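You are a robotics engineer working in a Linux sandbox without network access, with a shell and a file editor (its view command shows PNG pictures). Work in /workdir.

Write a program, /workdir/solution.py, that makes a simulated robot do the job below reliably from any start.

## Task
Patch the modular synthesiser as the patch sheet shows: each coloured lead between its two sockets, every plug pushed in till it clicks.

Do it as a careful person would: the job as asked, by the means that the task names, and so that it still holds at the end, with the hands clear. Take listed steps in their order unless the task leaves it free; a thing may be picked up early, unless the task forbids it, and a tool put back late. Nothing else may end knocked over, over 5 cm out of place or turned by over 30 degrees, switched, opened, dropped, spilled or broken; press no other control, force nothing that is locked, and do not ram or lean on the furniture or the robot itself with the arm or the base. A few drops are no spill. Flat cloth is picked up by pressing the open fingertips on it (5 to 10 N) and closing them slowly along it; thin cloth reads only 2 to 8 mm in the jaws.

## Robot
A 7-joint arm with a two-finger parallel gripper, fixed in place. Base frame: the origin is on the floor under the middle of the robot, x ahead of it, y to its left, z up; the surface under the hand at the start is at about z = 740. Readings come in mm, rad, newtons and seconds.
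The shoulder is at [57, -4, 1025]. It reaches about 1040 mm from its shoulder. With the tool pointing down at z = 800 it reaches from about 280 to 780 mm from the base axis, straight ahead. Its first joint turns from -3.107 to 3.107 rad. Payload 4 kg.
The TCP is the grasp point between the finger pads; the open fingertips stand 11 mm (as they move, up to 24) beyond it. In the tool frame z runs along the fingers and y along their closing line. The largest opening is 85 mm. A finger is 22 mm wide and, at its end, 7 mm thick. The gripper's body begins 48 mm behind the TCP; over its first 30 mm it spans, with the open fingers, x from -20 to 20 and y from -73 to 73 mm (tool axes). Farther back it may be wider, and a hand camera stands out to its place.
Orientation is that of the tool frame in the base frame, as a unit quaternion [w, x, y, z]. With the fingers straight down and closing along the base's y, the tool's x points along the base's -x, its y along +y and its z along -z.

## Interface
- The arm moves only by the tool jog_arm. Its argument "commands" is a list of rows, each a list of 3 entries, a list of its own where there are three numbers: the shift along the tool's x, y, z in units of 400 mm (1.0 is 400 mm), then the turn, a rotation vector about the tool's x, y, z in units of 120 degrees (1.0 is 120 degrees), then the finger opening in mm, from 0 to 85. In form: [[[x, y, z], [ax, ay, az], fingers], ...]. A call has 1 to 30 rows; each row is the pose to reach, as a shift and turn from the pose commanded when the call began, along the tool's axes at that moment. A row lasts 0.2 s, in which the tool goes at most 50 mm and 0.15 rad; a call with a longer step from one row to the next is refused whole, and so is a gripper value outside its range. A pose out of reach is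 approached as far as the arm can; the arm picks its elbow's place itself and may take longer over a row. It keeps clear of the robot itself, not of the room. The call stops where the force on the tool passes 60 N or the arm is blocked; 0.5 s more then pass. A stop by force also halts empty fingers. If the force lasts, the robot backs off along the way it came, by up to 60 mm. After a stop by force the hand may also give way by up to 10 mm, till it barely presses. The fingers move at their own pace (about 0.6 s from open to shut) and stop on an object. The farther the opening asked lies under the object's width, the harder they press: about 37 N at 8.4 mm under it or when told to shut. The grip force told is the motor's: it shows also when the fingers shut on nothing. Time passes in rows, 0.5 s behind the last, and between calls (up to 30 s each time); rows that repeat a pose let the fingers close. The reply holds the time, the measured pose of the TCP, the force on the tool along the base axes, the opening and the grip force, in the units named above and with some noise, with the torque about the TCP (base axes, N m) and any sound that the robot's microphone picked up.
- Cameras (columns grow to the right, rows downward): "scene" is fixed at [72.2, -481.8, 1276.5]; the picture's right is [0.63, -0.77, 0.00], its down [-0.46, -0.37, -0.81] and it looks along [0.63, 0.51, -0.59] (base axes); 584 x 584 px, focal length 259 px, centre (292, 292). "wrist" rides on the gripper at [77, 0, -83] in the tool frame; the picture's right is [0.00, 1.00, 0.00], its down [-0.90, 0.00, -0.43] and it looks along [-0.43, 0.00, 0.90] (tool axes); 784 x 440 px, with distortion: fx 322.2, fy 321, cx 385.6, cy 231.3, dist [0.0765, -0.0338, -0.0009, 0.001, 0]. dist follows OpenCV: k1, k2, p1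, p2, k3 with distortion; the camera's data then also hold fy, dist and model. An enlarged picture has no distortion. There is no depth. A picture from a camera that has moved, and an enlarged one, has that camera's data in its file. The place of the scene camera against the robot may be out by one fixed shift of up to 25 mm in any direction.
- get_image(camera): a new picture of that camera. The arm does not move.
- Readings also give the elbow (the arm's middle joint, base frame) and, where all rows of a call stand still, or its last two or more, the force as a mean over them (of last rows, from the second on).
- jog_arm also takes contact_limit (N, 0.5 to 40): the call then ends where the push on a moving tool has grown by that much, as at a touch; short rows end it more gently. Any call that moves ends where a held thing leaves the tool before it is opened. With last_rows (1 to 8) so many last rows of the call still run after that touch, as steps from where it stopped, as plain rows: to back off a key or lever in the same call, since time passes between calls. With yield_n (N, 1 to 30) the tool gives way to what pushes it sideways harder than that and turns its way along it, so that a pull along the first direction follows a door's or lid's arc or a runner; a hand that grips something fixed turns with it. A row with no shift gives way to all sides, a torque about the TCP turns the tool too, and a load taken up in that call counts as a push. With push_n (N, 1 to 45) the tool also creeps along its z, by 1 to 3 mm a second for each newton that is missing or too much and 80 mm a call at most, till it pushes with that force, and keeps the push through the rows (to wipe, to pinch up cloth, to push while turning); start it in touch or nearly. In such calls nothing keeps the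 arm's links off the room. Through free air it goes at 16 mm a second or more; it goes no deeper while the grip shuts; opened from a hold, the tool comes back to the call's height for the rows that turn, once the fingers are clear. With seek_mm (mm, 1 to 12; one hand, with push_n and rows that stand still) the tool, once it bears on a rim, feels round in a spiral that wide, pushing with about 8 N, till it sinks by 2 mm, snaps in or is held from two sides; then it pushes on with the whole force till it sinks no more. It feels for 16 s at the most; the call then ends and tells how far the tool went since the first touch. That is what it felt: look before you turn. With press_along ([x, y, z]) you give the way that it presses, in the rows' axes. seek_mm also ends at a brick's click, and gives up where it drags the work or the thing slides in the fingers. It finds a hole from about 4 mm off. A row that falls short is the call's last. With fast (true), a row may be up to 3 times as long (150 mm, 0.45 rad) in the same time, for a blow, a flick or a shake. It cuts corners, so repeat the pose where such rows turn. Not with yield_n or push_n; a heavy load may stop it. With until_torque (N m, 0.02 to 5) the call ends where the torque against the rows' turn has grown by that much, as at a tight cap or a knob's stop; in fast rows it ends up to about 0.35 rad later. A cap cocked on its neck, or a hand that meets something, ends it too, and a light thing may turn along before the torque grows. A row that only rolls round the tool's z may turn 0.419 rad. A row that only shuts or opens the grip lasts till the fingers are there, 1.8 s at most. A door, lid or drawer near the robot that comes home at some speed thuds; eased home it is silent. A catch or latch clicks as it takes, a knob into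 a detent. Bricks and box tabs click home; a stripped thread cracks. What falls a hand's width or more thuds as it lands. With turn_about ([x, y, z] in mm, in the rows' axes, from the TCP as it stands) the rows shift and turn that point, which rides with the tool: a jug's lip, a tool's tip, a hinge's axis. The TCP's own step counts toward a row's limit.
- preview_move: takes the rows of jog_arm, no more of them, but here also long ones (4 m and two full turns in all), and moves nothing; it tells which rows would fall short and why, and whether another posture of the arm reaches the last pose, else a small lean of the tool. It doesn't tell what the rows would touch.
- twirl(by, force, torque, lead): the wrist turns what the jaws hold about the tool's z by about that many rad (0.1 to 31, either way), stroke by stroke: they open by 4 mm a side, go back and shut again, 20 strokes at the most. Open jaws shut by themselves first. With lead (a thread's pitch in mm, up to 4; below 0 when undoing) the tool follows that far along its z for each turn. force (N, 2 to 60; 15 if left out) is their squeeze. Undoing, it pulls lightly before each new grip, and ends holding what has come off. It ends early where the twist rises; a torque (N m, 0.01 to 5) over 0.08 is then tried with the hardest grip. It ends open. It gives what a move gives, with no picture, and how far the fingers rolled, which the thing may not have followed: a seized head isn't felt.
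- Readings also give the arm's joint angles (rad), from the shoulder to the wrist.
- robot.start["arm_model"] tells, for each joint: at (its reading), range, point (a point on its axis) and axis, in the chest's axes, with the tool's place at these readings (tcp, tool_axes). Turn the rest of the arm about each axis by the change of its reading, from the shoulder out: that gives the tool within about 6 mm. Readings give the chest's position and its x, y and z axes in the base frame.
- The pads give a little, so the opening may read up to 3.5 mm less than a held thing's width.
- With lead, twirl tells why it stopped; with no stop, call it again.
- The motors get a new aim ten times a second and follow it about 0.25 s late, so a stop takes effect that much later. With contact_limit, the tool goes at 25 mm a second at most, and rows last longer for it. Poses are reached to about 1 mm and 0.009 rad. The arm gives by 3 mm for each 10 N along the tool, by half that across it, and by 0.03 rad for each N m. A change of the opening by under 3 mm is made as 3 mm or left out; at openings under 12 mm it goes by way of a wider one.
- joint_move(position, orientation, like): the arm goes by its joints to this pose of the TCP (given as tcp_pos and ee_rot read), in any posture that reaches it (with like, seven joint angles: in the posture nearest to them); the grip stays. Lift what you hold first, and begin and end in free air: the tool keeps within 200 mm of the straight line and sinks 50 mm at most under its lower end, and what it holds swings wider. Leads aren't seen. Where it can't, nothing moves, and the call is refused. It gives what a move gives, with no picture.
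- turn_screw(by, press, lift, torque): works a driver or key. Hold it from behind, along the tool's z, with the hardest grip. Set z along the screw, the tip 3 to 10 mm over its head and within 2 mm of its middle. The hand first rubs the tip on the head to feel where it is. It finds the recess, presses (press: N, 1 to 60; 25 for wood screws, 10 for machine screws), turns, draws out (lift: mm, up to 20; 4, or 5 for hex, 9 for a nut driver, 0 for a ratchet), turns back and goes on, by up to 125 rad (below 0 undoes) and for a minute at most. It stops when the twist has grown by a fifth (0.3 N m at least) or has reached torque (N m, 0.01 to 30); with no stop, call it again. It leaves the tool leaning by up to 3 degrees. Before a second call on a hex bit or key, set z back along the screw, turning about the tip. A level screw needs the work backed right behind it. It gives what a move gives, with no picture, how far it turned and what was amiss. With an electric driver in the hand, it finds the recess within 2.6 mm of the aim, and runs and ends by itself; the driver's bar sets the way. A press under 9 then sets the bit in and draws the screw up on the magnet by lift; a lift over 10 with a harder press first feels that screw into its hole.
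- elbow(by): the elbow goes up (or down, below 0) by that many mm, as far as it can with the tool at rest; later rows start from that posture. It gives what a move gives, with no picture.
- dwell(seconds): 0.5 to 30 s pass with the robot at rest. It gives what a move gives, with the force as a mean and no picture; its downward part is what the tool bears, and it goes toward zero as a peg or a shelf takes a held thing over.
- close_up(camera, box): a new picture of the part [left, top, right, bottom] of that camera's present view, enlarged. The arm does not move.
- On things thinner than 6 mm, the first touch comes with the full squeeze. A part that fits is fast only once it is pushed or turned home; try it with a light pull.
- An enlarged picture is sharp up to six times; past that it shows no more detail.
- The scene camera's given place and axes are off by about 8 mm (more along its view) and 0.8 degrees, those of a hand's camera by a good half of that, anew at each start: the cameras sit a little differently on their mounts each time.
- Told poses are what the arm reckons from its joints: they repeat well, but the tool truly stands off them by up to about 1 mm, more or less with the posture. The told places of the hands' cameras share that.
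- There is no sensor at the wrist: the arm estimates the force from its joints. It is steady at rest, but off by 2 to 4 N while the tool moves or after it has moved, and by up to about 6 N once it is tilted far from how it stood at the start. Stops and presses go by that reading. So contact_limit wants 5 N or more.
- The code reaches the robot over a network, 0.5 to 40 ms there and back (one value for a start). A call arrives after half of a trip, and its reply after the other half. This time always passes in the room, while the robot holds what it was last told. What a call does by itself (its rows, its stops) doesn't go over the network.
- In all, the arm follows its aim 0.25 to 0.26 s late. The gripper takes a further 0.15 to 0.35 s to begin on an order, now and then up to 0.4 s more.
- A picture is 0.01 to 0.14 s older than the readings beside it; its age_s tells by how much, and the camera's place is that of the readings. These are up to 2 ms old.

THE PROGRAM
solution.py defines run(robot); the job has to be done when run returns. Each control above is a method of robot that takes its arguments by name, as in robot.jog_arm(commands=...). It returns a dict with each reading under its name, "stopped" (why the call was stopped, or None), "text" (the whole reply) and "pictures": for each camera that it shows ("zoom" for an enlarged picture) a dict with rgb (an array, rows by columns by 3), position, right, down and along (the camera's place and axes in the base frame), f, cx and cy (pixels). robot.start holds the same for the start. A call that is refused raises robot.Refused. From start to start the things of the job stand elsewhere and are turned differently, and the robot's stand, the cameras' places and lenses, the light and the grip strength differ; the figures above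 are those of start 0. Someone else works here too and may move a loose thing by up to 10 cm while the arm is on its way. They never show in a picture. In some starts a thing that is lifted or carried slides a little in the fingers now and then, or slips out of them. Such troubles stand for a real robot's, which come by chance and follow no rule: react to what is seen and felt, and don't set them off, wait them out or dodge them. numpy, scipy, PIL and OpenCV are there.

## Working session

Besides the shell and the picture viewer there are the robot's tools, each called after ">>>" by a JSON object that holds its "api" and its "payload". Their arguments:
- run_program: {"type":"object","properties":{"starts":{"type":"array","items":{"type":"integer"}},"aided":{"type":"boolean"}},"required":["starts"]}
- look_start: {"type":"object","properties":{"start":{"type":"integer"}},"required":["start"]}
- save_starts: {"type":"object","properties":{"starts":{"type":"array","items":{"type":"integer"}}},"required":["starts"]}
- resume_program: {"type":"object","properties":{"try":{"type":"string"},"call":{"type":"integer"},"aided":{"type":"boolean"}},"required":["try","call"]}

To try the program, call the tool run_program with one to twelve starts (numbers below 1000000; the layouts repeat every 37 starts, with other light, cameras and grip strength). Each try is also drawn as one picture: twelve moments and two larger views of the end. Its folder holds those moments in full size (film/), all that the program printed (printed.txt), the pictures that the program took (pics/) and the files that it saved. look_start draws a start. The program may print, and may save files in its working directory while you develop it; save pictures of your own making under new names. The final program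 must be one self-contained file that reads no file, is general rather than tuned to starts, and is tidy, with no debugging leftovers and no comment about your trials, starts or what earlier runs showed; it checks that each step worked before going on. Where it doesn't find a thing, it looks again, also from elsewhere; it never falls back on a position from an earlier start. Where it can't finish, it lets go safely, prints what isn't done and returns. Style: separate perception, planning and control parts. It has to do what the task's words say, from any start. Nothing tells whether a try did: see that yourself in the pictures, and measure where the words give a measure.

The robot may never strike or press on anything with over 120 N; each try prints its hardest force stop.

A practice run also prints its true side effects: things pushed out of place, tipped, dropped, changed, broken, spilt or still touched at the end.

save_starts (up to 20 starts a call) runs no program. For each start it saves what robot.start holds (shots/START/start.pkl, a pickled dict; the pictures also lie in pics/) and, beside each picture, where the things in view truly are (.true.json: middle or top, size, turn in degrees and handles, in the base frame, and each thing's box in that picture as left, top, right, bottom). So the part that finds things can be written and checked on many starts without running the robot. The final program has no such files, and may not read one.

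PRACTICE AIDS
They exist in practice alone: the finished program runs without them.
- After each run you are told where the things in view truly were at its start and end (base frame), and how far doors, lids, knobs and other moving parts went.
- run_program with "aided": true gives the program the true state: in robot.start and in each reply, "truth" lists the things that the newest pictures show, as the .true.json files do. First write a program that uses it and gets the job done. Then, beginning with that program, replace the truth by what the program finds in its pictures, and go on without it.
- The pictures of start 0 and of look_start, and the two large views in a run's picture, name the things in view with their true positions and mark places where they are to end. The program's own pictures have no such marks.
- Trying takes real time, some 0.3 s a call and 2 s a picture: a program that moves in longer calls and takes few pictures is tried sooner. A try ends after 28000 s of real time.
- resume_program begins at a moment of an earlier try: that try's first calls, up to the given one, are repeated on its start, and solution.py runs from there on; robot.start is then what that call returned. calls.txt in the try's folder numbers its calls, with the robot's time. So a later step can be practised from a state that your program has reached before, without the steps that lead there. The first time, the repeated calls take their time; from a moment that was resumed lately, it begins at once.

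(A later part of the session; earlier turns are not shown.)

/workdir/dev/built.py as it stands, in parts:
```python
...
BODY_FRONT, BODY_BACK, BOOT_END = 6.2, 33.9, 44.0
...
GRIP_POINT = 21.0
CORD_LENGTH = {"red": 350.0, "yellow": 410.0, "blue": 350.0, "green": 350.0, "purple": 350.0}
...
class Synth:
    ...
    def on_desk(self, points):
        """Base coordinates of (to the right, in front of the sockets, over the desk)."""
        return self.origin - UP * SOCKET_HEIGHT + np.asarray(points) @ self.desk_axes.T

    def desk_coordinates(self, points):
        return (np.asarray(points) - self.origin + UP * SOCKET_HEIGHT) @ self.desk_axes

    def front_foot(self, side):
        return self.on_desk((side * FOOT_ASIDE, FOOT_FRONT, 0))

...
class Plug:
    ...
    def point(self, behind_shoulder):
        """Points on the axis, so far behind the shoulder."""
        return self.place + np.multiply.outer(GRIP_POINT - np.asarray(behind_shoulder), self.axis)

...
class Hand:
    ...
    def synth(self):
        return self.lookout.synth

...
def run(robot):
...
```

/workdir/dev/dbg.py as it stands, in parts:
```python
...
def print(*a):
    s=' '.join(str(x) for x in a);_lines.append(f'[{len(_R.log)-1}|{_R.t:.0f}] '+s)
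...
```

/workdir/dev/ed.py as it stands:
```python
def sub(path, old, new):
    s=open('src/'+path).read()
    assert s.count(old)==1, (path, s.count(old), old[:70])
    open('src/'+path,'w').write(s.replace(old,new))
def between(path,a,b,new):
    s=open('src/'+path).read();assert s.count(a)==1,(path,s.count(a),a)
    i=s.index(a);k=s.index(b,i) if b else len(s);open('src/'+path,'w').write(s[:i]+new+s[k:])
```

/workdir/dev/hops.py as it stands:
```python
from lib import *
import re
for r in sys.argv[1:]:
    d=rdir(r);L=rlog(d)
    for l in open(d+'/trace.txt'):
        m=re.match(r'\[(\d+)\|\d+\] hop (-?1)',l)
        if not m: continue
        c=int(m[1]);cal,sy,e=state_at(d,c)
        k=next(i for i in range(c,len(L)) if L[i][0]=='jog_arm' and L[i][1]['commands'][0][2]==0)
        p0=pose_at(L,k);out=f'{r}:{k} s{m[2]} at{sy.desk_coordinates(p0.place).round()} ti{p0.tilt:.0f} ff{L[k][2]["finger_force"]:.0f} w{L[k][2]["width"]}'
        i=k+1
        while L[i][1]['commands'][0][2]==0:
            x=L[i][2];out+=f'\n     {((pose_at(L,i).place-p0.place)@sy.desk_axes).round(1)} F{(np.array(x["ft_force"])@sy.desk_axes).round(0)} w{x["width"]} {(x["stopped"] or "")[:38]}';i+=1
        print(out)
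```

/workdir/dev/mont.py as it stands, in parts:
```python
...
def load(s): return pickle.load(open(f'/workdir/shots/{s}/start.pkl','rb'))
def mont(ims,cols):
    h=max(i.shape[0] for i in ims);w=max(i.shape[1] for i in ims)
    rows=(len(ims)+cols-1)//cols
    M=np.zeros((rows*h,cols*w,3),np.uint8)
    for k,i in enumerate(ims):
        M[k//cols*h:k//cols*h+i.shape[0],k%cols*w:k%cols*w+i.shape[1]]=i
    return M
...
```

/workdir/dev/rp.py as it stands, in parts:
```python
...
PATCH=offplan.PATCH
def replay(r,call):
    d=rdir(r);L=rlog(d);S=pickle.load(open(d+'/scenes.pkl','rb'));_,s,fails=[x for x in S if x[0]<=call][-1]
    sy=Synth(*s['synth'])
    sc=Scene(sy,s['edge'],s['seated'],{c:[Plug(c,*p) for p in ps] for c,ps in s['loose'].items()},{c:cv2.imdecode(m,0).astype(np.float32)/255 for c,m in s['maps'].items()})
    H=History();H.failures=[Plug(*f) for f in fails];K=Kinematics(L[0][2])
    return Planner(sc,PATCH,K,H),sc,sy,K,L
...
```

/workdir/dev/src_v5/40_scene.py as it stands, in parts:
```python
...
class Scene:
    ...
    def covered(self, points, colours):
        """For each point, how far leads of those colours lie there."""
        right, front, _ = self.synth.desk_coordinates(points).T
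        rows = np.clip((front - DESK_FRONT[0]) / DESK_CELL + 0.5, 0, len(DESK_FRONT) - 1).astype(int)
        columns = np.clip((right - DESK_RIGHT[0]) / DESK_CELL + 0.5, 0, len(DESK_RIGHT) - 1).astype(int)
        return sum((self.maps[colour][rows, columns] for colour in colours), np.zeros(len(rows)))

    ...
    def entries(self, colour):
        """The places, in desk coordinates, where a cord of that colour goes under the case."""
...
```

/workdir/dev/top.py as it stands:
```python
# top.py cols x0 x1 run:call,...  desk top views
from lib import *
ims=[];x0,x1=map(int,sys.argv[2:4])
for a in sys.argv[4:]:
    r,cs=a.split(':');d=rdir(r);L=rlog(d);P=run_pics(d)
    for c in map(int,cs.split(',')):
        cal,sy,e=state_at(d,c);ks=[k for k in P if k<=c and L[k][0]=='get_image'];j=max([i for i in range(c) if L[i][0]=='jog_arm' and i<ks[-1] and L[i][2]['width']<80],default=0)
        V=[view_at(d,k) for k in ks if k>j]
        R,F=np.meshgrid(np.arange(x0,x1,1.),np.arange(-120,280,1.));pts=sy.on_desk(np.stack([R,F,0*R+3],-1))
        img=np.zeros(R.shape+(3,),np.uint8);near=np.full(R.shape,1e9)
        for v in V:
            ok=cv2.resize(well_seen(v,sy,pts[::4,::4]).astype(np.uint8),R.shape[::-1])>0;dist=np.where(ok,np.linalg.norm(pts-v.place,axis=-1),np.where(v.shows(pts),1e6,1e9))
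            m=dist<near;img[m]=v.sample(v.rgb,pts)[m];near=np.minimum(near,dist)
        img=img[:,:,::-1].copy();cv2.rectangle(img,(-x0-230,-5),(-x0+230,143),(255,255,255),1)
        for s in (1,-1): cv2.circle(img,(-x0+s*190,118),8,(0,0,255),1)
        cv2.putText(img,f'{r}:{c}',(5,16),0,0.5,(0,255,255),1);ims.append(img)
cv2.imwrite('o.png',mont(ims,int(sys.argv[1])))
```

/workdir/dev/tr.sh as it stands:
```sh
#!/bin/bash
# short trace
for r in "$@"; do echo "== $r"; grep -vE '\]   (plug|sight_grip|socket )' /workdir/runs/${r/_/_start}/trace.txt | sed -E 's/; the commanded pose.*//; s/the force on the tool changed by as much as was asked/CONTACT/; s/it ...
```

>>> {"api": "run_program", "payload": {"starts": [126,138,129,151,161,162,167,175], "aided": true}}

```text
start 126: the program ran to its end; ended at 298 s after 99 calls; force stops 0; side effects: none; picture: runs/028_start126/film.png
truly, at the start (base frame, mm): red synthesiser lead middle [664.0, 218.0, 746.0]; red synthesiser plug middle [548.0, 177.0, 747.0], turned -60.0 degrees; red synthesiser plug middle [581.0, 134.0, 747.0], turned -55.0 degrees; yellow synthesiser lead middle [84.0, 689.0, 743.0]; blue synthesiser lead middle [170.0, 346.0, 743.0]; blue synthesiser plug middle [285.0, 312.0, 747.0], turned 84.0 degrees; blue synthesiser plug middle [290.0, 357.0, 747.0], turned 84.0 degrees; green synthesiser lead middle [218.0, 524.0, 743.0]; purple synthesiser lead middle [657.0, 191.0, 744.0]; purple synthesiser plug middle [612.0, 80.0, 747.0], turned -12.0 degrees; purple synthesiser plug middle [651.0, 72.0, 747.0], turned -10.0 degrees; modular synthesiser middle [427.0, 433.0, 804.0], turned -47.0 degrees
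truly, at the end (base frame, mm): red synthesiser lead middle [664.0, 218.0, 746.0]; red synthesiser plug middle [548.0, 177.0, 748.0], turned -60.0 degrees; red synthesiser plug middle [581.0, 134.0, 747.0], turned -55.0 degrees; yellow synthesiser lead middle [84.0, 689.0, 743.0]; yellow synthesiser plug middle [-35.0, 624.0, 747.0], turned -51.0 degrees; yellow synthesiser plug middle [-6.0, 588.0, 747.0], turned -51.0 degrees; blue synthesiser lead middle [253.0, 391.0, 774.0]; blue synthesiser plug middle [360.0, 280.0, 748.0], turned 59.0 degrees; blue synthesiser plug middle [335.0, 497.0, 800.0], turned 125.0 degrees; green synthesiser lead middle [215.0, 528.0, 743.0]; green synthesiser plug middle [86.0, 516.0, 748.0], turned -71.0 degrees; green synthesiser plug middle [136.0, 431.0, 748.0], turned -56.0 degrees; purple synthesiser lead middle [657.0, 191.0, 744.0]; purple synthesiser plug middle [612.0, 80.0, 747.0], turned -12.0 degrees; purple synthesiser plug middle [651.0, 72.0, 747.0], turned -10.0 degrees; modular synthesiser middle [442.0, 461.0, 804.0], turned -55.0 degrees
[99|298] Stopped, as round limit of the test. Not done: red in socket 1, red in socket 5, yellow in socket 2, yellow in socket 8, blue in socket 6, green in socket 7, green in socket 10, purple in socket 9, purple in socket 11. | setbacks 0 | real 448

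start 138: the program ran to its end; ended at 300 s after 91 calls; force stops 0; side effects: none; picture: runs/028_start138/film.png
truly, at the start (base frame, mm): red synthesiser lead middle [583.0, 166.0, 743.0]; red synthesiser plug middle [463.0, 160.0, 747.0], turned -76.0 degrees; red synthesiser plug middle [474.0, 116.0, 747.0], turned -76.0 degrees; yellow synthesiser lead middle [124.0, 642.0, 743.0]; yellow synthesiser plug middle [16.0, 561.0, 747.0], turned -44.0 degrees; yellow synthesiser plug middle [49.0, 529.0, 747.0], turned -44.0 degrees; blue synthesiser lead middle [353.0, 330.0, 743.0]; blue synthesiser plug middle [352.0, 209.0, 747.0], turned 10.0 degrees; blue synthesiser plug middle [397.0, 217.0, 747.0], turned 10.0 degrees; green synthesiser lead middle [250.0, 471.0, 743.0]; green synthesiser plug middle [131.0, 453.0, 747.0], turned -70.0 degrees; green synthesiser plug middle [146.0, 409.0, 747.0], turned -70.0 degrees; purple synthesiser lead middle [807.0, 87.0, 743.0]; purple synthesiser plug middle [699.0, 33.0, 747.0], turned -53.0 degrees; purple synthesiser plug middle [727.0, -4.0, 747.0], turned -53.0 degrees
truly, at the end (base frame, mm): red synthesiser lead middle [583.0, 166.0, 743.0]; red synthesiser plug middle [463.0, 160.0, 747.0], turned -76.0 degrees; red synthesiser plug middle [474.0, 116.0, 747.0], turned -76.0 degrees; yellow synthesiser lead middle [123.0, 642.0, 743.0]; yellow synthesiser plug middle [16.0, 561.0, 747.0], turned -41.0 degrees; yellow synthesiser plug middle [49.0, 528.0, 748.0], turned -43.0 degrees; blue synthesiser lead middle [308.0, 356.0, 775.0]; blue synthesiser plug middle [444.0, 285.0, 748.0], turned 77.0 degrees; blue synthesiser plug middle [357.0, 477.0, 800.0], turned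 136.0 degrees; green synthesiser lead middle [217.0, 505.0, 745.0]; green synthesiser plug middle [86.0, 587.0, 751.0], turned -106.0 degrees; green synthesiser plug middle [135.0, 396.0, 748.0], turned -59.0 degrees; purple synthesiser lead middle [807.0, 87.0, 743.0]; purple synthesiser plug middle [699.0, 33.0, 747.0], turned -53.0 degrees; purple synthesiser plug middle [727.0, -4.0, 747.0], turned -53.0 degrees; modular synthesiser middle [470.0, 476.0, 804.0], turned -37.0 degrees
[91|300] Stopped, as round limit of the test. Not done: red in socket 1, red in socket 5, yellow in socket 2, yellow in socket 8, blue in socket 6, green in socket 7, green in socket 10, purple in socket 9, purple in socket 11. | setbacks 0 | real 463

start 129: the program ran to its end; ended at 290 s after 88 calls; force stops 0; side effects: none; picture: runs/028_start129/film.png
truly, at the start (base frame, mm): red synthesiser lead middle [423.0, -238.0, 743.0]; red synthesiser plug middle [304.0, -229.0, 747.0], turned -83.0 degrees; red synthesiser plug middle [309.0, -274.0, 747.0], turned -83.0 degrees; yellow synthesiser lead middle [552.0, 409.0, 743.0]; yellow synthesiser plug middle [420.0, 381.0, 747.0], turned -68.0 degrees; yellow synthesiser plug middle [437.0, 338.0, 747.0], turned -68.0 degrees; blue synthesiser lead middle [306.0, -27.0, 743.0]; blue synthesiser plug middle [308.0, -148.0, 747.0], turned 12.0 degrees; blue synthesiser plug middle [353.0, -138.0, 747.0], turned 12.0 degrees; green synthesiser lead middle [442.0, 197.0, 743.0]; green synthesiser plug middle [350.0, 223.0, 747.0], turned -123.0 degrees; green synthesiser plug middle [324.0, 185.0, 747.0], turned -123.0 degrees; purple synthesiser lead middle [432.0, -430.0, 743.0]; purple synthesiser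 plug middle [311.0, -428.0, 747.0], turned -80.0 degrees; purple synthesiser plug middle [320.0, -473.0, 747.0], turned -80.0 degrees; modular synthesiser middle [520.0, -55.0, 804.0], turned -98.0 degrees
truly, at the end (base frame, mm): red synthesiser lead middle [453.0, -289.0, 744.0]; red synthesiser plug middle [341.0, -210.0, 748.0], turned -100.0 degrees; red synthesiser plug middle [407.0, -443.0, 748.0], turned -14.0 degrees; blue synthesiser lead middle [306.0, -27.0, 743.0]; blue synthesiser plug middle [308.0, -148.0, 747.0], turned 12.0 degrees; blue synthesiser plug middle [353.0, -138.0, 747.0], turned 12.0 degrees; green synthesiser plug middle [350.0, 223.0, 747.0], turned -123.0 degrees; green synthesiser plug middle [324.0, 185.0, 747.0], turned -123.0 degrees; purple synthesiser lead middle [432.0, -430.0, 743.0]; purple synthesiser plug middle [311.0, -428.0, 748.0], turned -80.0 degrees; purple synthesiser plug middle [320.0, -473.0, 748.0], turned -80.0 degrees
[87|290] Stopped, as round limit of the test. Not done: red in socket 1, red in socket 5, yellow in socket 2, yellow in socket 8, blue in socket 4, blue in socket 6, green in socket 7, green in socket 10, purple in socket 9, purple in socket 11. | setbacks 0 | real 373

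start 151: the program ran to its end; ended at 269 s after 92 calls; force stops 0; side effects: none; picture: runs/028_start151/film.png
truly, at the start (base frame, mm): red synthesiser lead middle [680.0, 204.0, 743.0]; red synthesiser plug middle [560.0, 191.0, 747.0], turned -73.0 degrees; red synthesiser plug middle [574.0, 148.0, 747.0], turned -73.0 degrees; yellow synthesiser lead middle [240.0, 710.0, 743.0]; yellow synthesiser plug middle [108.0, 685.0, 747.0], turned -69.0 degrees; yellow synthesiser plug middle [124.0, 642.0, 747.0], turned -69.0 degrees; blue synthesiser lead middle [410.0, 376.0, 743.0]; blue synthesiser plug middle [407.0, 255.0, 747.0], turned 10.0 degrees; blue synthesiser plug middle [452.0, 263.0, 747.0], turned 10.0 degrees; green synthesiser lead middle [322.0, 526.0, 743.0]; green synthesiser plug middle [217.0, 467.0, 747.0], turned -50.0 degrees; green synthesiser plug middle [246.0, 432.0, 747.0], turned -50.0 degrees; purple synthesiser lead middle [844.0, 129.0, 743.0]; purple synthesiser plug middle [723.0, 122.0, 747.0], turned -76.0 degrees; purple synthesiser plug middle [734.0, 78.0, 747.0], turned -76.0 degrees
truly, at the end (base frame, mm): red synthesiser lead middle [680.0, 204.0, 743.0]; red synthesiser plug middle [560.0, 191.0, 747.0], turned -73.0 degrees; red synthesiser plug middle [574.0, 148.0, 747.0], turned -73.0 degrees; yellow synthesiser lead middle [240.0, 710.0, 743.0]; yellow synthesiser plug middle [108.0, 685.0, 747.0], turned -69.0 degrees; yellow synthesiser plug middle [124.0, 642.0, 747.0], turned -69.0 degrees; blue synthesiser lead middle [410.0, 376.0, 743.0]; blue synthesiser plug middle [407.0, 255.0, 747.0], turned 10.0 degrees; blue synthesiser plug middle [452.0, 263.0, 747.0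], turned 10.0 degrees; green synthesiser lead middle [319.0, 577.0, 744.0]; green synthesiser plug middle [184.0, 532.0, 748.0], turned -65.0 degrees; green synthesiser plug middle [293.0, 460.0, 748.0], turned -32.0 degrees; purple synthesiser lead middle [844.0, 129.0, 743.0]; purple synthesiser plug middle [723.0, 122.0, 747.0], turned -76.0 degrees; purple synthesiser plug middle [734.0, 78.0, 747.0], turned -76.0 degrees; modular synthesiser middle [536.0, 499.0, 806.0], turned -36.0 degrees
[90|269] Stopped, as round limit of the test. Not done: red in socket 1, red in socket 5, yellow in socket 2, yellow in socket 8, blue in socket 4, blue in socket 6, green in socket 7, green in socket 10, purple in socket 9, purple in socket 11. | setbacks 1 | real 342

start 161: the program ran to its end; ended at 303 s after 93 calls; force stops 0; side effects: none; picture: runs/028_start161/film.png
truly, at the start (base frame, mm): red synthesiser lead middle [473.0, -317.0, 743.0]; red synthesiser plug middle [353.0, -306.0, 747.0], turned -84.0 degrees; red synthesiser plug middle [358.0, -352.0, 747.0], turned -84.0 degrees; yellow synthesiser lead middle [530.0, 324.0, 743.0]; yellow synthesiser plug middle [397.0, 352.0, 747.0], turned -112.0 degrees; blue synthesiser lead middle [356.0, -56.0, 743.0]; blue synthesiser plug middle [287.0, -155.0, 747.0], turned -24.0 degrees; blue synthesiser plug middle [329.0, -173.0, 747.0], turned -24.0 degrees; green synthesiser lead middle [455.0, 157.0, 743.0]; green synthesiser plug middle [347.0, 210.0, 747.0], turned -105.0 degrees; green synthesiser plug middle [335.0, 165.0, 747.0], turned -105.0 degrees; purple synthesiser lead middle [517.0, -472.0, 743.0]; purple synthesiser plug middle [398.0, -454.0, 747.0],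 turned -88.0 degrees; purple synthesiser plug middle [399.0, -500.0, 747.0], turned -88.0 degrees; modular synthesiser middle [529.0, -55.0, 804.0], turned -99.0 degrees; patch sheet middle [802.0, -175.0, 873.0], turned -102.0 degrees
truly, at the end (base frame, mm): red synthesiser lead middle [473.0, -317.0, 743.0]; red synthesiser plug middle [353.0, -306.0, 748.0], turned -84.0 degrees; red synthesiser plug middle [358.0, -352.0, 747.0], turned -84.0 degrees; yellow synthesiser lead middle [530.0, 324.0, 743.0]; yellow synthesiser plug middle [414.0, 394.0, 747.0], turned -112.0 degrees; yellow synthesiser plug middle [397.0, 352.0, 747.0], turned -112.0 degrees; blue synthesiser lead middle [408.0, 83.0, 781.0]; blue synthesiser plug middle [523.0, 56.0, 800.0], turned 67.0 degrees; blue synthesiser plug middle [371.0, -43.0, 748.0], turned -17.0 degrees; green synthesiser lead middle [459.0, 167.0, 743.0]; green synthesiser plug middle [352.0, 236.0, 748.0], turned -110.0 degrees; green synthesiser plug middle [338.0, 155.0, 748.0], turned -100.0 degrees; purple synthesiser lead middle [517.0, -472.0, 743.0]; purple synthesiser plug middle [398.0, -454.0, 747.0], turned -88.0 degrees; purple synthesiser plug middle [399.0, -500.0, 747.0], turned -88.0 degrees; modular synthesiser middle [559.0, -50.0, 804.0], turned -108.0 degrees
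[93|303] Stopped, as round limit of the test. Not done: red in socket 1, red in socket 5, yellow in socket 2, yellow in socket 8, blue in socket 6, green in socket 7, green in socket 10, purple in socket 9, purple in socket 11. | setbacks 0 | real 445

start 162: the program ran to its end; ended at 266 s after 87 calls; force stops 0; side effects: none; picture: runs/028_start162/film.png
truly, at the start (base frame, mm): red synthesiser lead middle [432.0, 294.0, 743.0]; red synthesiser plug middle [337.0, 221.0, 747.0], turned -41.0 degrees; red synthesiser plug middle [372.0, 191.0, 747.0], turned -41.0 degrees; yellow synthesiser lead middle [40.0, 786.0, 743.0]; yellow synthesiser plug middle [-86.0, 736.0, 747.0], turned -59.0 degrees; yellow synthesiser plug middle [-62.0, 697.0, 747.0], turned -59.0 degrees; blue synthesiser lead middle [156.0, 403.0, 743.0]; blue synthesiser plug middle [247.0, 324.0, 747.0], turned 60.0 degrees; blue synthesiser plug middle [270.0, 363.0, 747.0], turned 60.0 degrees; green synthesiser lead middle [202.0, 710.0, 743.0]; green synthesiser plug middle [83.0, 690.0, 747.0], turned -70.0 degrees; green synthesiser plug middle [99.0, 647.0, 747.0], turned -70.0 degrees; purple synthesiser lead middle [634.0, 294.0, 743.0]; purple synthesiser plug middle [591.0, 181.0, 747.0], turned -10.0 degrees; purple synthesiser plug middle [636.0, 173.0, 747.0], turned -10.0 degrees; modular synthesiser middle [330.0, 484.0, 804.0], turned -43.0 degrees
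truly, at the end (base frame, mm): red synthesiser lead middle [459.0, 283.0, 744.0]; red synthesiser plug middle [312.0, 273.0, 748.0], turned -67.0 degrees; red synthesiser plug middle [477.0, 129.0, 748.0], turned -8.0 degrees; yellow synthesiser lead middle [40.0, 786.0, 743.0]; yellow synthesiser plug middle [-86.0, 736.0, 747.0], turned -59.0 degrees; yellow synthesiser plug middle [-62.0, 697.0, 747.0], turned -59.0 degrees; blue synthesiser lead middle [205.0, 379.0, 777.0]; blue synthesiser plug middle [307.0, 458.0, 804.0], turned 152.0 degrees; blue synthesiser plug middle [92.0, 487.0, 748.0], turned -147.0 degrees; green synthesiser lead middle [202.0, 710.0, 743.0]; green synthesiser plug middle [83.0, 690.0, 747.0], turned -70.0 degrees; green synthesiser plug middle [99.0, 648.0, 748.0], turned -70.0 degrees; purple synthesiser lead middle [634.0, 294.0, 743.0]; purple synthesiser plug middle [591.0, 181.0, 747.0], turned -10.0 degrees; purple synthesiser plug middle [636.0, 173.0, 747.0], turned -10.0 degrees; modular synthesiser middle [360.0, 503.0, 806.0], turned -35.0 degrees
[87|266] Stopped, as round limit of the test. Not done: red in socket 1, red in socket 5, yellow in socket 2, yellow in socket 8, blue in socket 4, green in socket 7, green in socket 10, purple in socket 9, purple in socket 11. | setbacks 0 | real 423

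start 167: the program ran to its end; ended at 263 s after 82 calls; force stops 0; side effects: none; picture: runs/028_start167/film.png
truly, at the start (base frame, mm): red synthesiser lead middle [635.0, -193.0, 743.0]; red synthesiser plug middle [515.0, -201.0, 747.0], turned -75.0 degrees; red synthesiser plug middle [527.0, -245.0, 747.0], turned -75.0 degrees; yellow synthesiser lead middle [572.0, 433.0, 743.0]; yellow synthesiser plug middle [437.0, 438.0, 747.0], turned -82.0 degrees; yellow synthesiser plug middle [443.0, 392.0, 747.0], turned -82.0 degrees; blue synthesiser lead middle [504.0, 63.0, 743.0]; blue synthesiser plug middle [438.0, -38.0, 747.0], turned -22.0 degrees; blue synthesiser plug middle [480.0, -55.0, 747.0], turned -22.0 degrees; green synthesiser lead middle [620.0, 229.0, 743.0]; green synthesiser plug middle [500.0, 240.0, 747.0], turned -84.0 degrees; green synthesiser plug middle [505.0, 194.0, 747.0], turned -84.0 degrees; purple synthesiser lead middle [670.0, -430.0, 743.0]; purple synthesiser plug middle [571.0, -361.0, 747.0], turned -114.0 degrees; purple synthesiser plug middle [552.0, -403.0, 747.0], turned -114.0 degrees; modular synthesiser middle [679.0, 44.0, 804.0], turned -90.0 degrees
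truly, at the end (base frame, mm): red synthesiser lead middle [635.0, -193.0, 743.0]; red synthesiser plug middle [515.0, -201.0, 747.0], turned -75.0 degrees; red synthesiser plug middle [527.0, -245.0, 747.0], turned -75.0 degrees; yellow synthesiser lead middle [572.0, 433.0, 743.0]; yellow synthesiser plug middle [437.0, 438.0, 747.0], turned -82.0 degrees; yellow synthesiser plug middle [443.0, 392.0, 747.0], turned -82.0 degrees; blue synthesiser lead middle [504.0, 63.0, 743.0]; blue synthesiser plug middle [438.0, -38.0, 747.0], turned -22.0 degrees; blue synthesiser plug middle [480.0, -55.0, 747.0], turned -22.0 degrees; green synthesiser lead middle [588.0, 220.0, 744.0]; green synthesiser plug middle [486.0, 248.0, 748.0], turned -81.0 degrees; green synthesiser plug middle [475.0, 118.0, 748.0], turned -56.0 degrees; purple synthesiser lead middle [670.0, -430.0, 743.0]; purple synthesiser plug middle [571.0, -361.0, 747.0], turned -114.0 degrees; purple synthesiser plug middle [552.0, -403.0, 747.0], turned -114.0 degrees
[82|263] Stopped, as round limit of the test. Not done: red in socket 1, red in socket 5, yellow in socket 2, yellow in socket 8, blue in socket 4, blue in socket 6, green in socket 7, green in socket 10, purple in socket 9, purple in socket 11. | setbacks 0 | real 337

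start 175: the program ran to its end; ended at 247 s after 76 calls; force stops 0; side effects: none; picture: runs/028_start175/film.png
truly, at the start (base frame, mm): red synthesiser lead middle [583.0, 166.0, 743.0]; red synthesiser plug middle [463.0, 160.0, 747.0], turned -76.0 degrees; red synthesiser plug middle [474.0, 116.0, 747.0], turned -76.0 degrees; yellow synthesiser lead middle [124.0, 642.0, 743.0]; yellow synthesiser plug middle [16.0, 561.0, 747.0], turned -44.0 degrees; yellow synthesiser plug middle [49.0, 529.0, 747.0], turned -44.0 degrees; blue synthesiser lead middle [353.0, 330.0, 743.0]; blue synthesiser plug middle [352.0, 209.0, 747.0], turned 10.0 degrees; blue synthesiser plug middle [397.0, 217.0, 747.0], turned 10.0 degrees; green synthesiser lead middle [250.0, 471.0, 743.0]; green synthesiser plug middle [131.0, 453.0, 747.0], turned -70.0 degrees; green synthesiser plug middle [146.0, 409.0, 747.0], turned -70.0 degrees; purple synthesiser lead middle [807.0, 87.0, 743.0]; purple synthesiser plug middle [699.0, 33.0, 747.0], turned -53.0 degrees; purple synthesiser plug middle [727.0, -4.0, 747.0], turned -53.0 degrees
truly, at the end (base frame, mm): red synthesiser lead middle [583.0, 166.0, 743.0]; red synthesiser plug middle [463.0, 160.0, 747.0], turned -76.0 degrees; red synthesiser plug middle [474.0, 116.0, 747.0], turned -76.0 degrees; yellow synthesiser lead middle [125.0, 644.0, 743.0]; yellow synthesiser plug middle [16.0, 561.0, 747.0], turned -44.0 degrees; yellow synthesiser plug middle [52.0, 532.0, 748.0], turned -42.0 degrees; blue synthesiser lead middle [353.0, 330.0, 743.0]; blue synthesiser plug middle [352.0, 209.0, 747.0], turned 10.0 degrees; blue synthesiser plug middle [397.0, 217.0, 747.0], turned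 10.0 degrees; green synthesiser lead middle [230.0, 530.0, 744.0]; green synthesiser plug middle [94.0, 590.0, 752.0], turned -109.0 degrees; green synthesiser plug middle [164.0, 416.0, 748.0], turned -48.0 degrees; purple synthesiser lead middle [807.0, 87.0, 743.0]; purple synthesiser plug middle [699.0, 33.0, 747.0], turned -53.0 degrees; purple synthesiser plug middle [727.0, -4.0, 747.0], turned -53.0 degrees
[76|247] Stopped, as round limit of the test. Not done: red in socket 1, red in socket 5, yellow in socket 2, yellow in socket 8, blue in socket 4, blue in socket 6, green in socket 7, green in socket 10, purple in socket 9, purple in socket 11. | setbacks 0 | real 331
```

```bash
cd /workdir/dev; ./tr.sh 028_126 028_138 028_129 028_151 028_161 028_162 028_167 028_175 | grep -v "Stopped, as" | cut -c1-110; python hops.py 028_126 028_138 028_129 028_151 028_161 028_162 028_167 028_175 | paste - - | cut -c1-160
```

```text
== 028_126
[18|56] unhook  green -1
[18|56] make green@[-263 119 7.] az162 tilt0.0 f0 l0 -> [-329 157 7.] turn-23 
[47|136] unhook  green -1
[47|136] hop -1 60.0
[51|147]  ~ CONTACT
[68|201] make blue@[-10 132 7.] az-43 tilt18.0 f0 l0 -> 4 park[160 100.] turn43 bend1 
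== 028_138
[18|62] unhook  green -1
[18|62] make green@[-287 79 7.] az138 tilt0.0 f0 l0 -> [-408 -41 7.] turn-33 
[31|90]  ~ CONTACT
[31|90] bring_back
[34|94]   lowered short by 2.4
[44|142] unhook  green -1
[44|142] hop -1 60.0
[48|165]  ~ CONTACT
[60|206] make blue@[ 88 179 7.] az-132 tilt18.0 f0 l0 -> 4 park[160 100.] turn132 bend1 
== 028_129
[20|77] unhook  red 1
[20|77] make red@[242 103 7.] az-165 tilt0.0 f0 l0 -> [421 -27 7.] turn81 
[33|111]  ~ CONTACT
[33|111] bring_back
[46|153] unhook  red 1
[46|153] hop 1 60.0
[50|162]  ~ CONTACT
[66|210] unhook  red 1
[66|210] hop 1 -61.3
[74|238]  ~ CONTACT
== 028_151
[4|10] A look failed: joint_move was refused: it found no way there; nothing moved
[24|56] unhook  green -1
[24|56] make green@[-242 128 7.] az165 tilt0.0 f0 l0 -> [-352 127 7.] turn-37 
[41|97]  ~ CONTACT
[41|97] bring_back
[54|134] unhook  green -1
[54|134] hop -1 60.0
[62|169]  ~ CONTACT
[74|222] unhook  green -1
[74|222] hop -1 -61.1
[78|239]  ~ CONTACT
[80|244]  ~ the held thing left the tool
[80|244] Setback: the end of the case did not stay lifted
== 028_161
[18|69] unhook  green -1
[18|69] make green@[-232 145 7.] az174 tilt0.0 f0 l0 -> [-277 176 7.] turn-20 
[32|95]   lowered short by 2.7
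[42|139] unhook  green -1
[42|139] hop -1 60.0
[50|173]  ~ CONTACT
[62|210] make blue@[168 165 7.] az-97 tilt18.0 f0 l0 -> 4 park[160 100.] turn97 bend-1 
== 028_162
[18|53] unhook  red 1
[18|53] make red@[231 111 7.] az-178 tilt0.0 f0 l0 -> [393 115 7.] turn58 
[32|86]   lowered short by 3.5
[43|113] unhook  red 1
[43|113] hop 1 60.0
[47|136]  ~ CONTACT
[60|187] make blue@[ -5 152 7.] az-87 tilt18.0 f0 l0 -> 6 park[-268 92.] turn87 bend-1 
== 028_167
[18|64] unhook  green -1
[18|64] make green@[-152 98 7.] az-176 tilt0.0 f0 l0 -> [-30 184 7.] turn36 
[32|96]  ~ CONTACT
[32|96]   lowered short by 3.6
[42|135] unhook  green -1
[42|135] make green@[-201 106 7.] az178 tilt0.0 f0 l0 -> [-205 151 7.] turn-4 
[66|210] unhook  green -1
[66|210] hop -1 60.0
[70|233]  ~ CONTACT
== 028_175
[18|65] unhook  green -1
[18|65] make green@[-288 80 7.] az138 tilt0.0 f0 l0 -> [-407 -41 7.] turn-58 
[31|92]  ~ CONTACT
[31|92] bring_back
[34|96]   lowered short by 2.2
[44|143] unhook  green -1
[44|143] hop -1 60.0
[48|165]  ~ CONTACT
[60|205] unhook  green -1
[60|205] hop -1 -61.8
[64|221]  ~ CONTACT
028_126:52 s-1 at[-223.   27.   58.] ti55 ff24 w14.1	     [-20.5 -67.4   5.3] F[-2. -2. -1.] w14.1 
028_138:49 s-1 at[-223.   21.   70.] ti18 ff32 w14.0	     [-19.6 -66.4   1.6] F[-3. -3. -8.] w14.0 
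028_129:51 s1 at[220.  20.  71.] ti18 ff39 w14.0	     [ 20.2 -67.2   0.9] F[ -0.  -3. -15.] w14.0 
028_129:75 s1 at[221.  18.  73.] ti5 ff38 w14.0	     [-27.7  61.2   4.5] F[-2. -8. -8.] w14.0 
028_151:63 s-1 at[-223.   28.   58.] ti55 ff38 w13.9	     [-20.8 -67.4   3.8] F[-3. -2. -4.] w13.9 
028_151:79 s-1 at[-223.   28.   59.] ti-55 ff38 w13.9	     [27.7 52.7 22.6] F[-0. -1.  1.] w0.0 stopped in row 14: the held thing left
028_161:51 s-1 at[-223.   25.   63.] ti-42 ff31 w14.0	     [-19.6 -65.7   2.5] F[-2. -2. -1.] w14.0 
028_162:48 s1 at[223.  22.  72.] ti18 ff35 w14.0	     [ 19.  -69.8   5.7] F[ 0. -4. -3.] w14.0 
028_167:71 s-1 at[-222.   24.   68.] ti30 ff32 w13.9	     [-20.3 -67.3   1.7] F[-1. -2. -9.] w13.9 
028_175:49 s-1 at[-224.   21.   71.] ti18 ff28 w13.9	     [-18.8 -68.7   2.3] F[-6. -1.  1.] w13.9 
028_175:65 s-1 at[-224.   18.   73.] ti5 ff28 w13.9	     [29.7 63.2  2. ] F[  1.  -2. -12.] w13.9 
```

```bash
cd /workdir/dev; rm -f o.png; python - <<'E'
import subprocess,cv2,numpy as np
rows=[]
for spec,x0,x1 in (('028_129:20,46,66,87',60,460),('028_151:24,54,74,90',-460,-60),('028_175:18,44,60,76',-460,-60),('028_162:18,43,60,87',60,460)):
    subprocess.run(f'python top.py 4 {x0} {x1} {spec}',shell=True);rows.append(cv2.imread('o.png')[40:350])
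cv2.imwrite('o.png',np.vstack(rows))
E
```

```text
(no output)
```

View /workdir/dev/o.png

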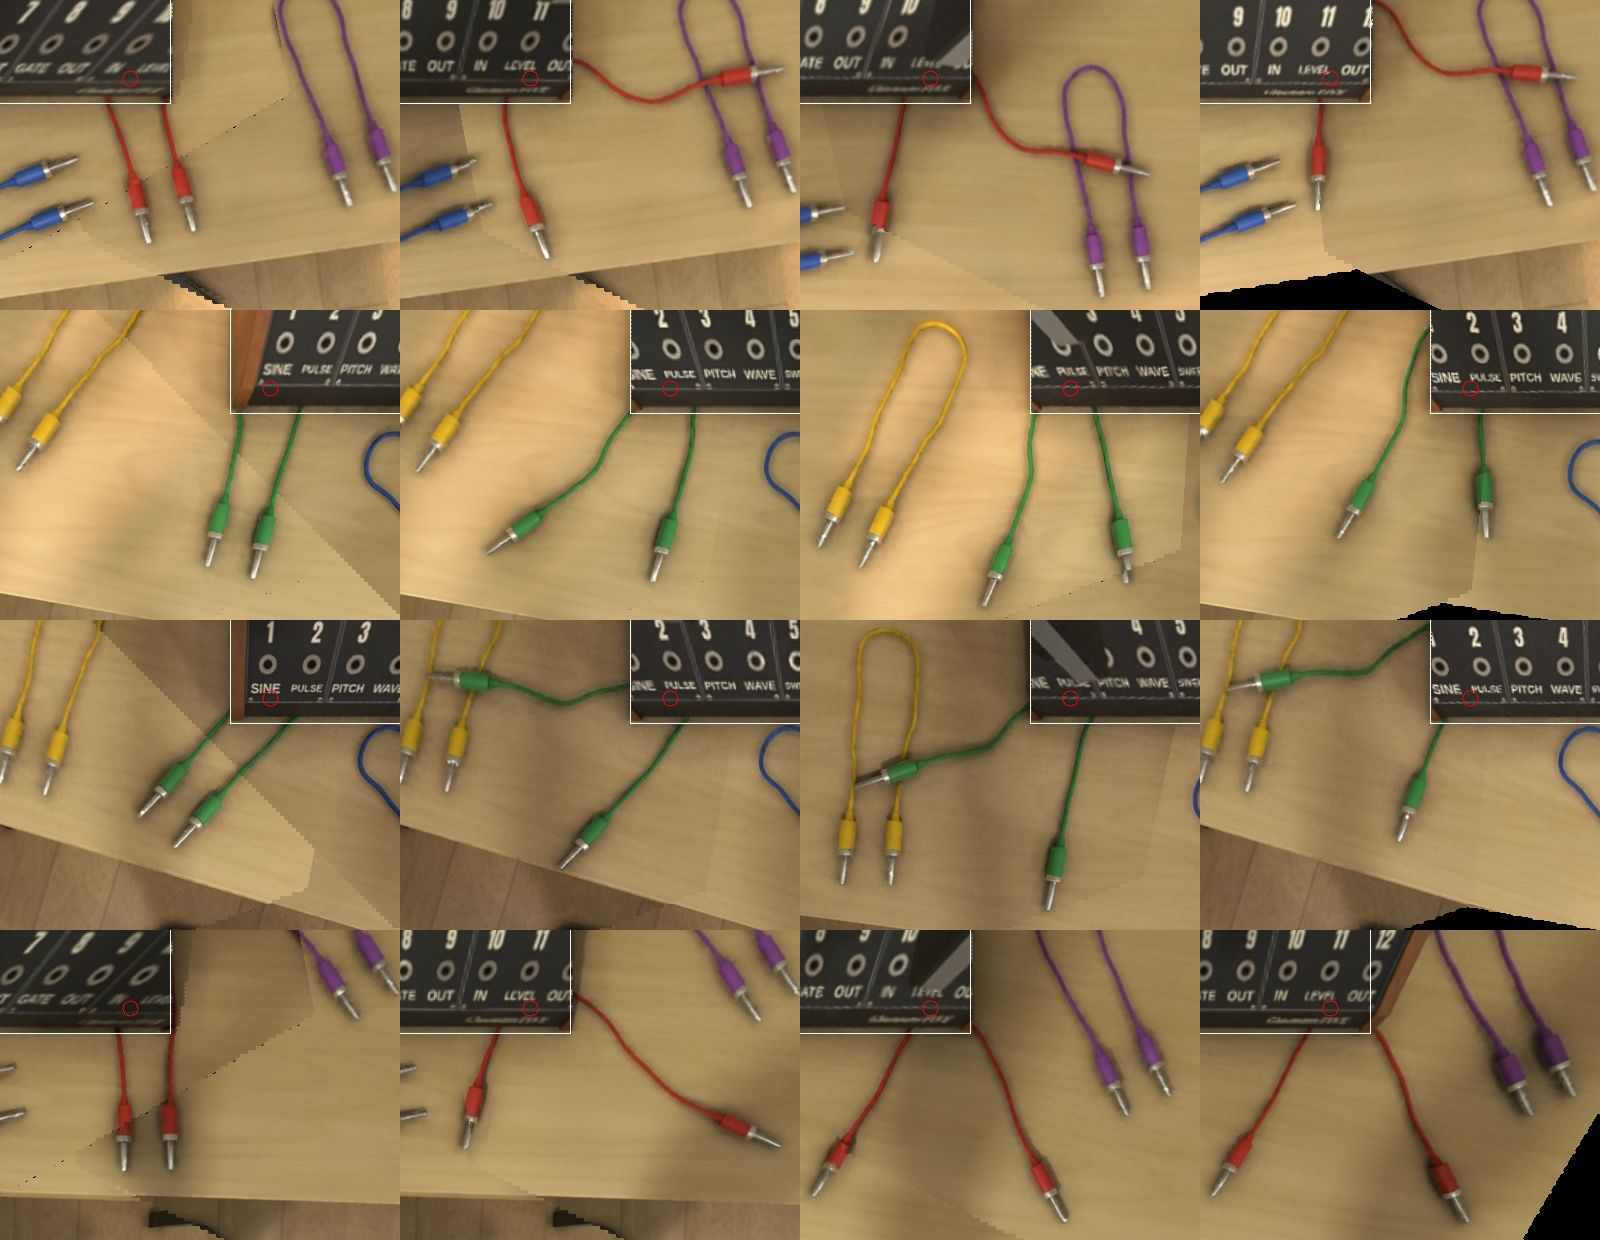

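```bash
cd /workdir/dev; cp -r src src_v6; python - <<'E'
from ed import *
between('40_scene.py','    def ringed_foot(',None,'''    def hidden_loop(self, colour):
        """The likely outline of a lead whose cord runs under the case and out again; or None.

        Both strands are taken to run on as they go in, and to meet in a curve as long as the rest of the cord.
        """
        places = self.synth.desk_coordinates(np.reshape([plug.place for plug in self.loose[colour]], (-1, 3)))
        pairs = list(itertools.permutations(self.entries(colour), 2))
        if len(places) < 2 or not pairs:
            return None
        ends = np.array(min(pairs, key=lambda pair: sum(map(math.dist, places, pair))))
        strands = (ends - places) * (1, 1, 0)
        lengths = np.linalg.norm(strands, axis=1, keepdims=True)
        hidden = CORD_LENGTH[colour] + 2 * (BOOT_END - GRIP_POINT) - lengths.sum()
        t = np.linspace(0, 1, 21)[:, None]
        weights = np.hstack([(1 - t) ** 3, 3 * t * (1 - t) ** 2, 3 * t ** 2 * (1 - t), t ** 3])
        curves = [weights @ [ends[0], *(ends + strands / lengths * reach), ends[1]] for reach in range(0, 250, 3)]
        curve = min(curves, key=lambda points: abs(np.linalg.norm(np.diff(points, axis=0), axis=1).sum() - hidden))
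        return cv2.convexHull(self.synth.on_desk(np.vstack([places, curve]))[:, :2].astype(np.float32))

    def ringed_foot(self, colour, leeway):
        """The side (1 right, -1 left, else 0) of the front foot round which that cord may lie."""
        loop = self.hidden_loop(colour)
        return next((side for side in (1, -1)
                     if loop is not None and distance_outside(loop, self.synth.front_foot(side)) < leeway), 0)


def distance_outside(outline, point):
    return -cv2.pointPolygonTest(outline, (float(point[0]), float(point[1])), True)
''')
E
cat > t2.py <<'E'
from rp import *
seen={};ims=[]
for d in sorted(glob.glob('/workdir/runs/02[238]_start*'))+sorted(glob.glob('/workdir/runs/019_start*')):
    try: S=pickle.load(open(d+'/scenes.pkl','rb'));P,sc,sy,K,L=replay(d,S[0][0])
    except Exception as e: continue
    n=int(d.split('start')[-1])
    for c in PATCH:
        lp=sc.hidden_loop(c)
        if lp is None:
            if sc.entries(c): seen.setdefault((n%37,c),[]).append('one')
            continue
        ds=[distance_outside(lp,sy.front_foot(s)) for s in (1,-1)]
        seen.setdefault((n%37,c),[]).append(int(round(min(ds))))
        if min(ds)<25 and len(seen[(n%37,c)])==1:
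            im=np.full((330,330,3),255,np.uint8);s=1 if ds[0]<ds[1] else -1;o=np.array([165-s*200,130])
            R,F=np.meshgrid(np.arange(330.)-o[0],np.arange(330.)-o[1]);m=sc.covered(sy.on_desk(np.stack([R,F,0*R],-1).reshape(-1,3)),[c]).reshape(330,330)
            im[m>.4]=(0,160,0);q=(sy.desk_coordinates(np.c_[lp[:,0],np.zeros(len(lp))])[:,:2]+o).astype(np.int32)
            cv2.polylines(im,[q],True,(255,0,0),1);cv2.rectangle(im,tuple((o+(-230,-146)).tolist()),tuple((o+(230,23)).tolist()),(0,0,0),1);cv2.circle(im,tuple((o+(s*190,-2)).tolist()),10,(0,0,255),1)
            cv2.putText(im,f'{n%37} {c} {min(ds):.0f}',(5,16),0,0.5,(0,0,0),1);ims.append(im)
print({k:v for k,v in sorted(seen.items())})
cv2.imwrite('o.png',mont(ims,5))
E
rm -f o.png; python t2.py
```

```text
{(1, 'blue'): [24], (1, 'green'): [22], (1, 'red'): [25], (2, 'red'): [50], (3, 'green'): [-20, -20, -20, -20], (5, 'red'): [35], (8, 'red'): ['one'], (9, 'red'): ['one'], (10, 'green'): [31], (11, 'green'): [39], (12, 'red'): [42], (13, 'green'): [-20, -21, -19], (13, 'red'): [59, 61, 59], (14, 'green'): ['one', 'one'], (14, 'red'): [-10, -9, -9], (15, 'green'): [-14, -15, -15, -15], (16, 'green'): [16], (18, 'green'): [40, 40, 40, 40], (18, 'red'): [-23, -25, -25, -22], (19, 'green'): [-18, -18, -18], (19, 'red'): [29, 30, 29], (20, 'green'): [52], (21, 'blue'): [27], (22, 'green'): [30], (23, 'green'): [44], (27, 'blue'): ['one', 104, 104, 103], (27, 'green'): [-17, -17, -17, -17], (28, 'blue'): [87], (28, 'green'): [20], (28, 'red'): [35], (29, 'green'): [33], (31, 'green'): [23], (31, 'red'): [35]}
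```

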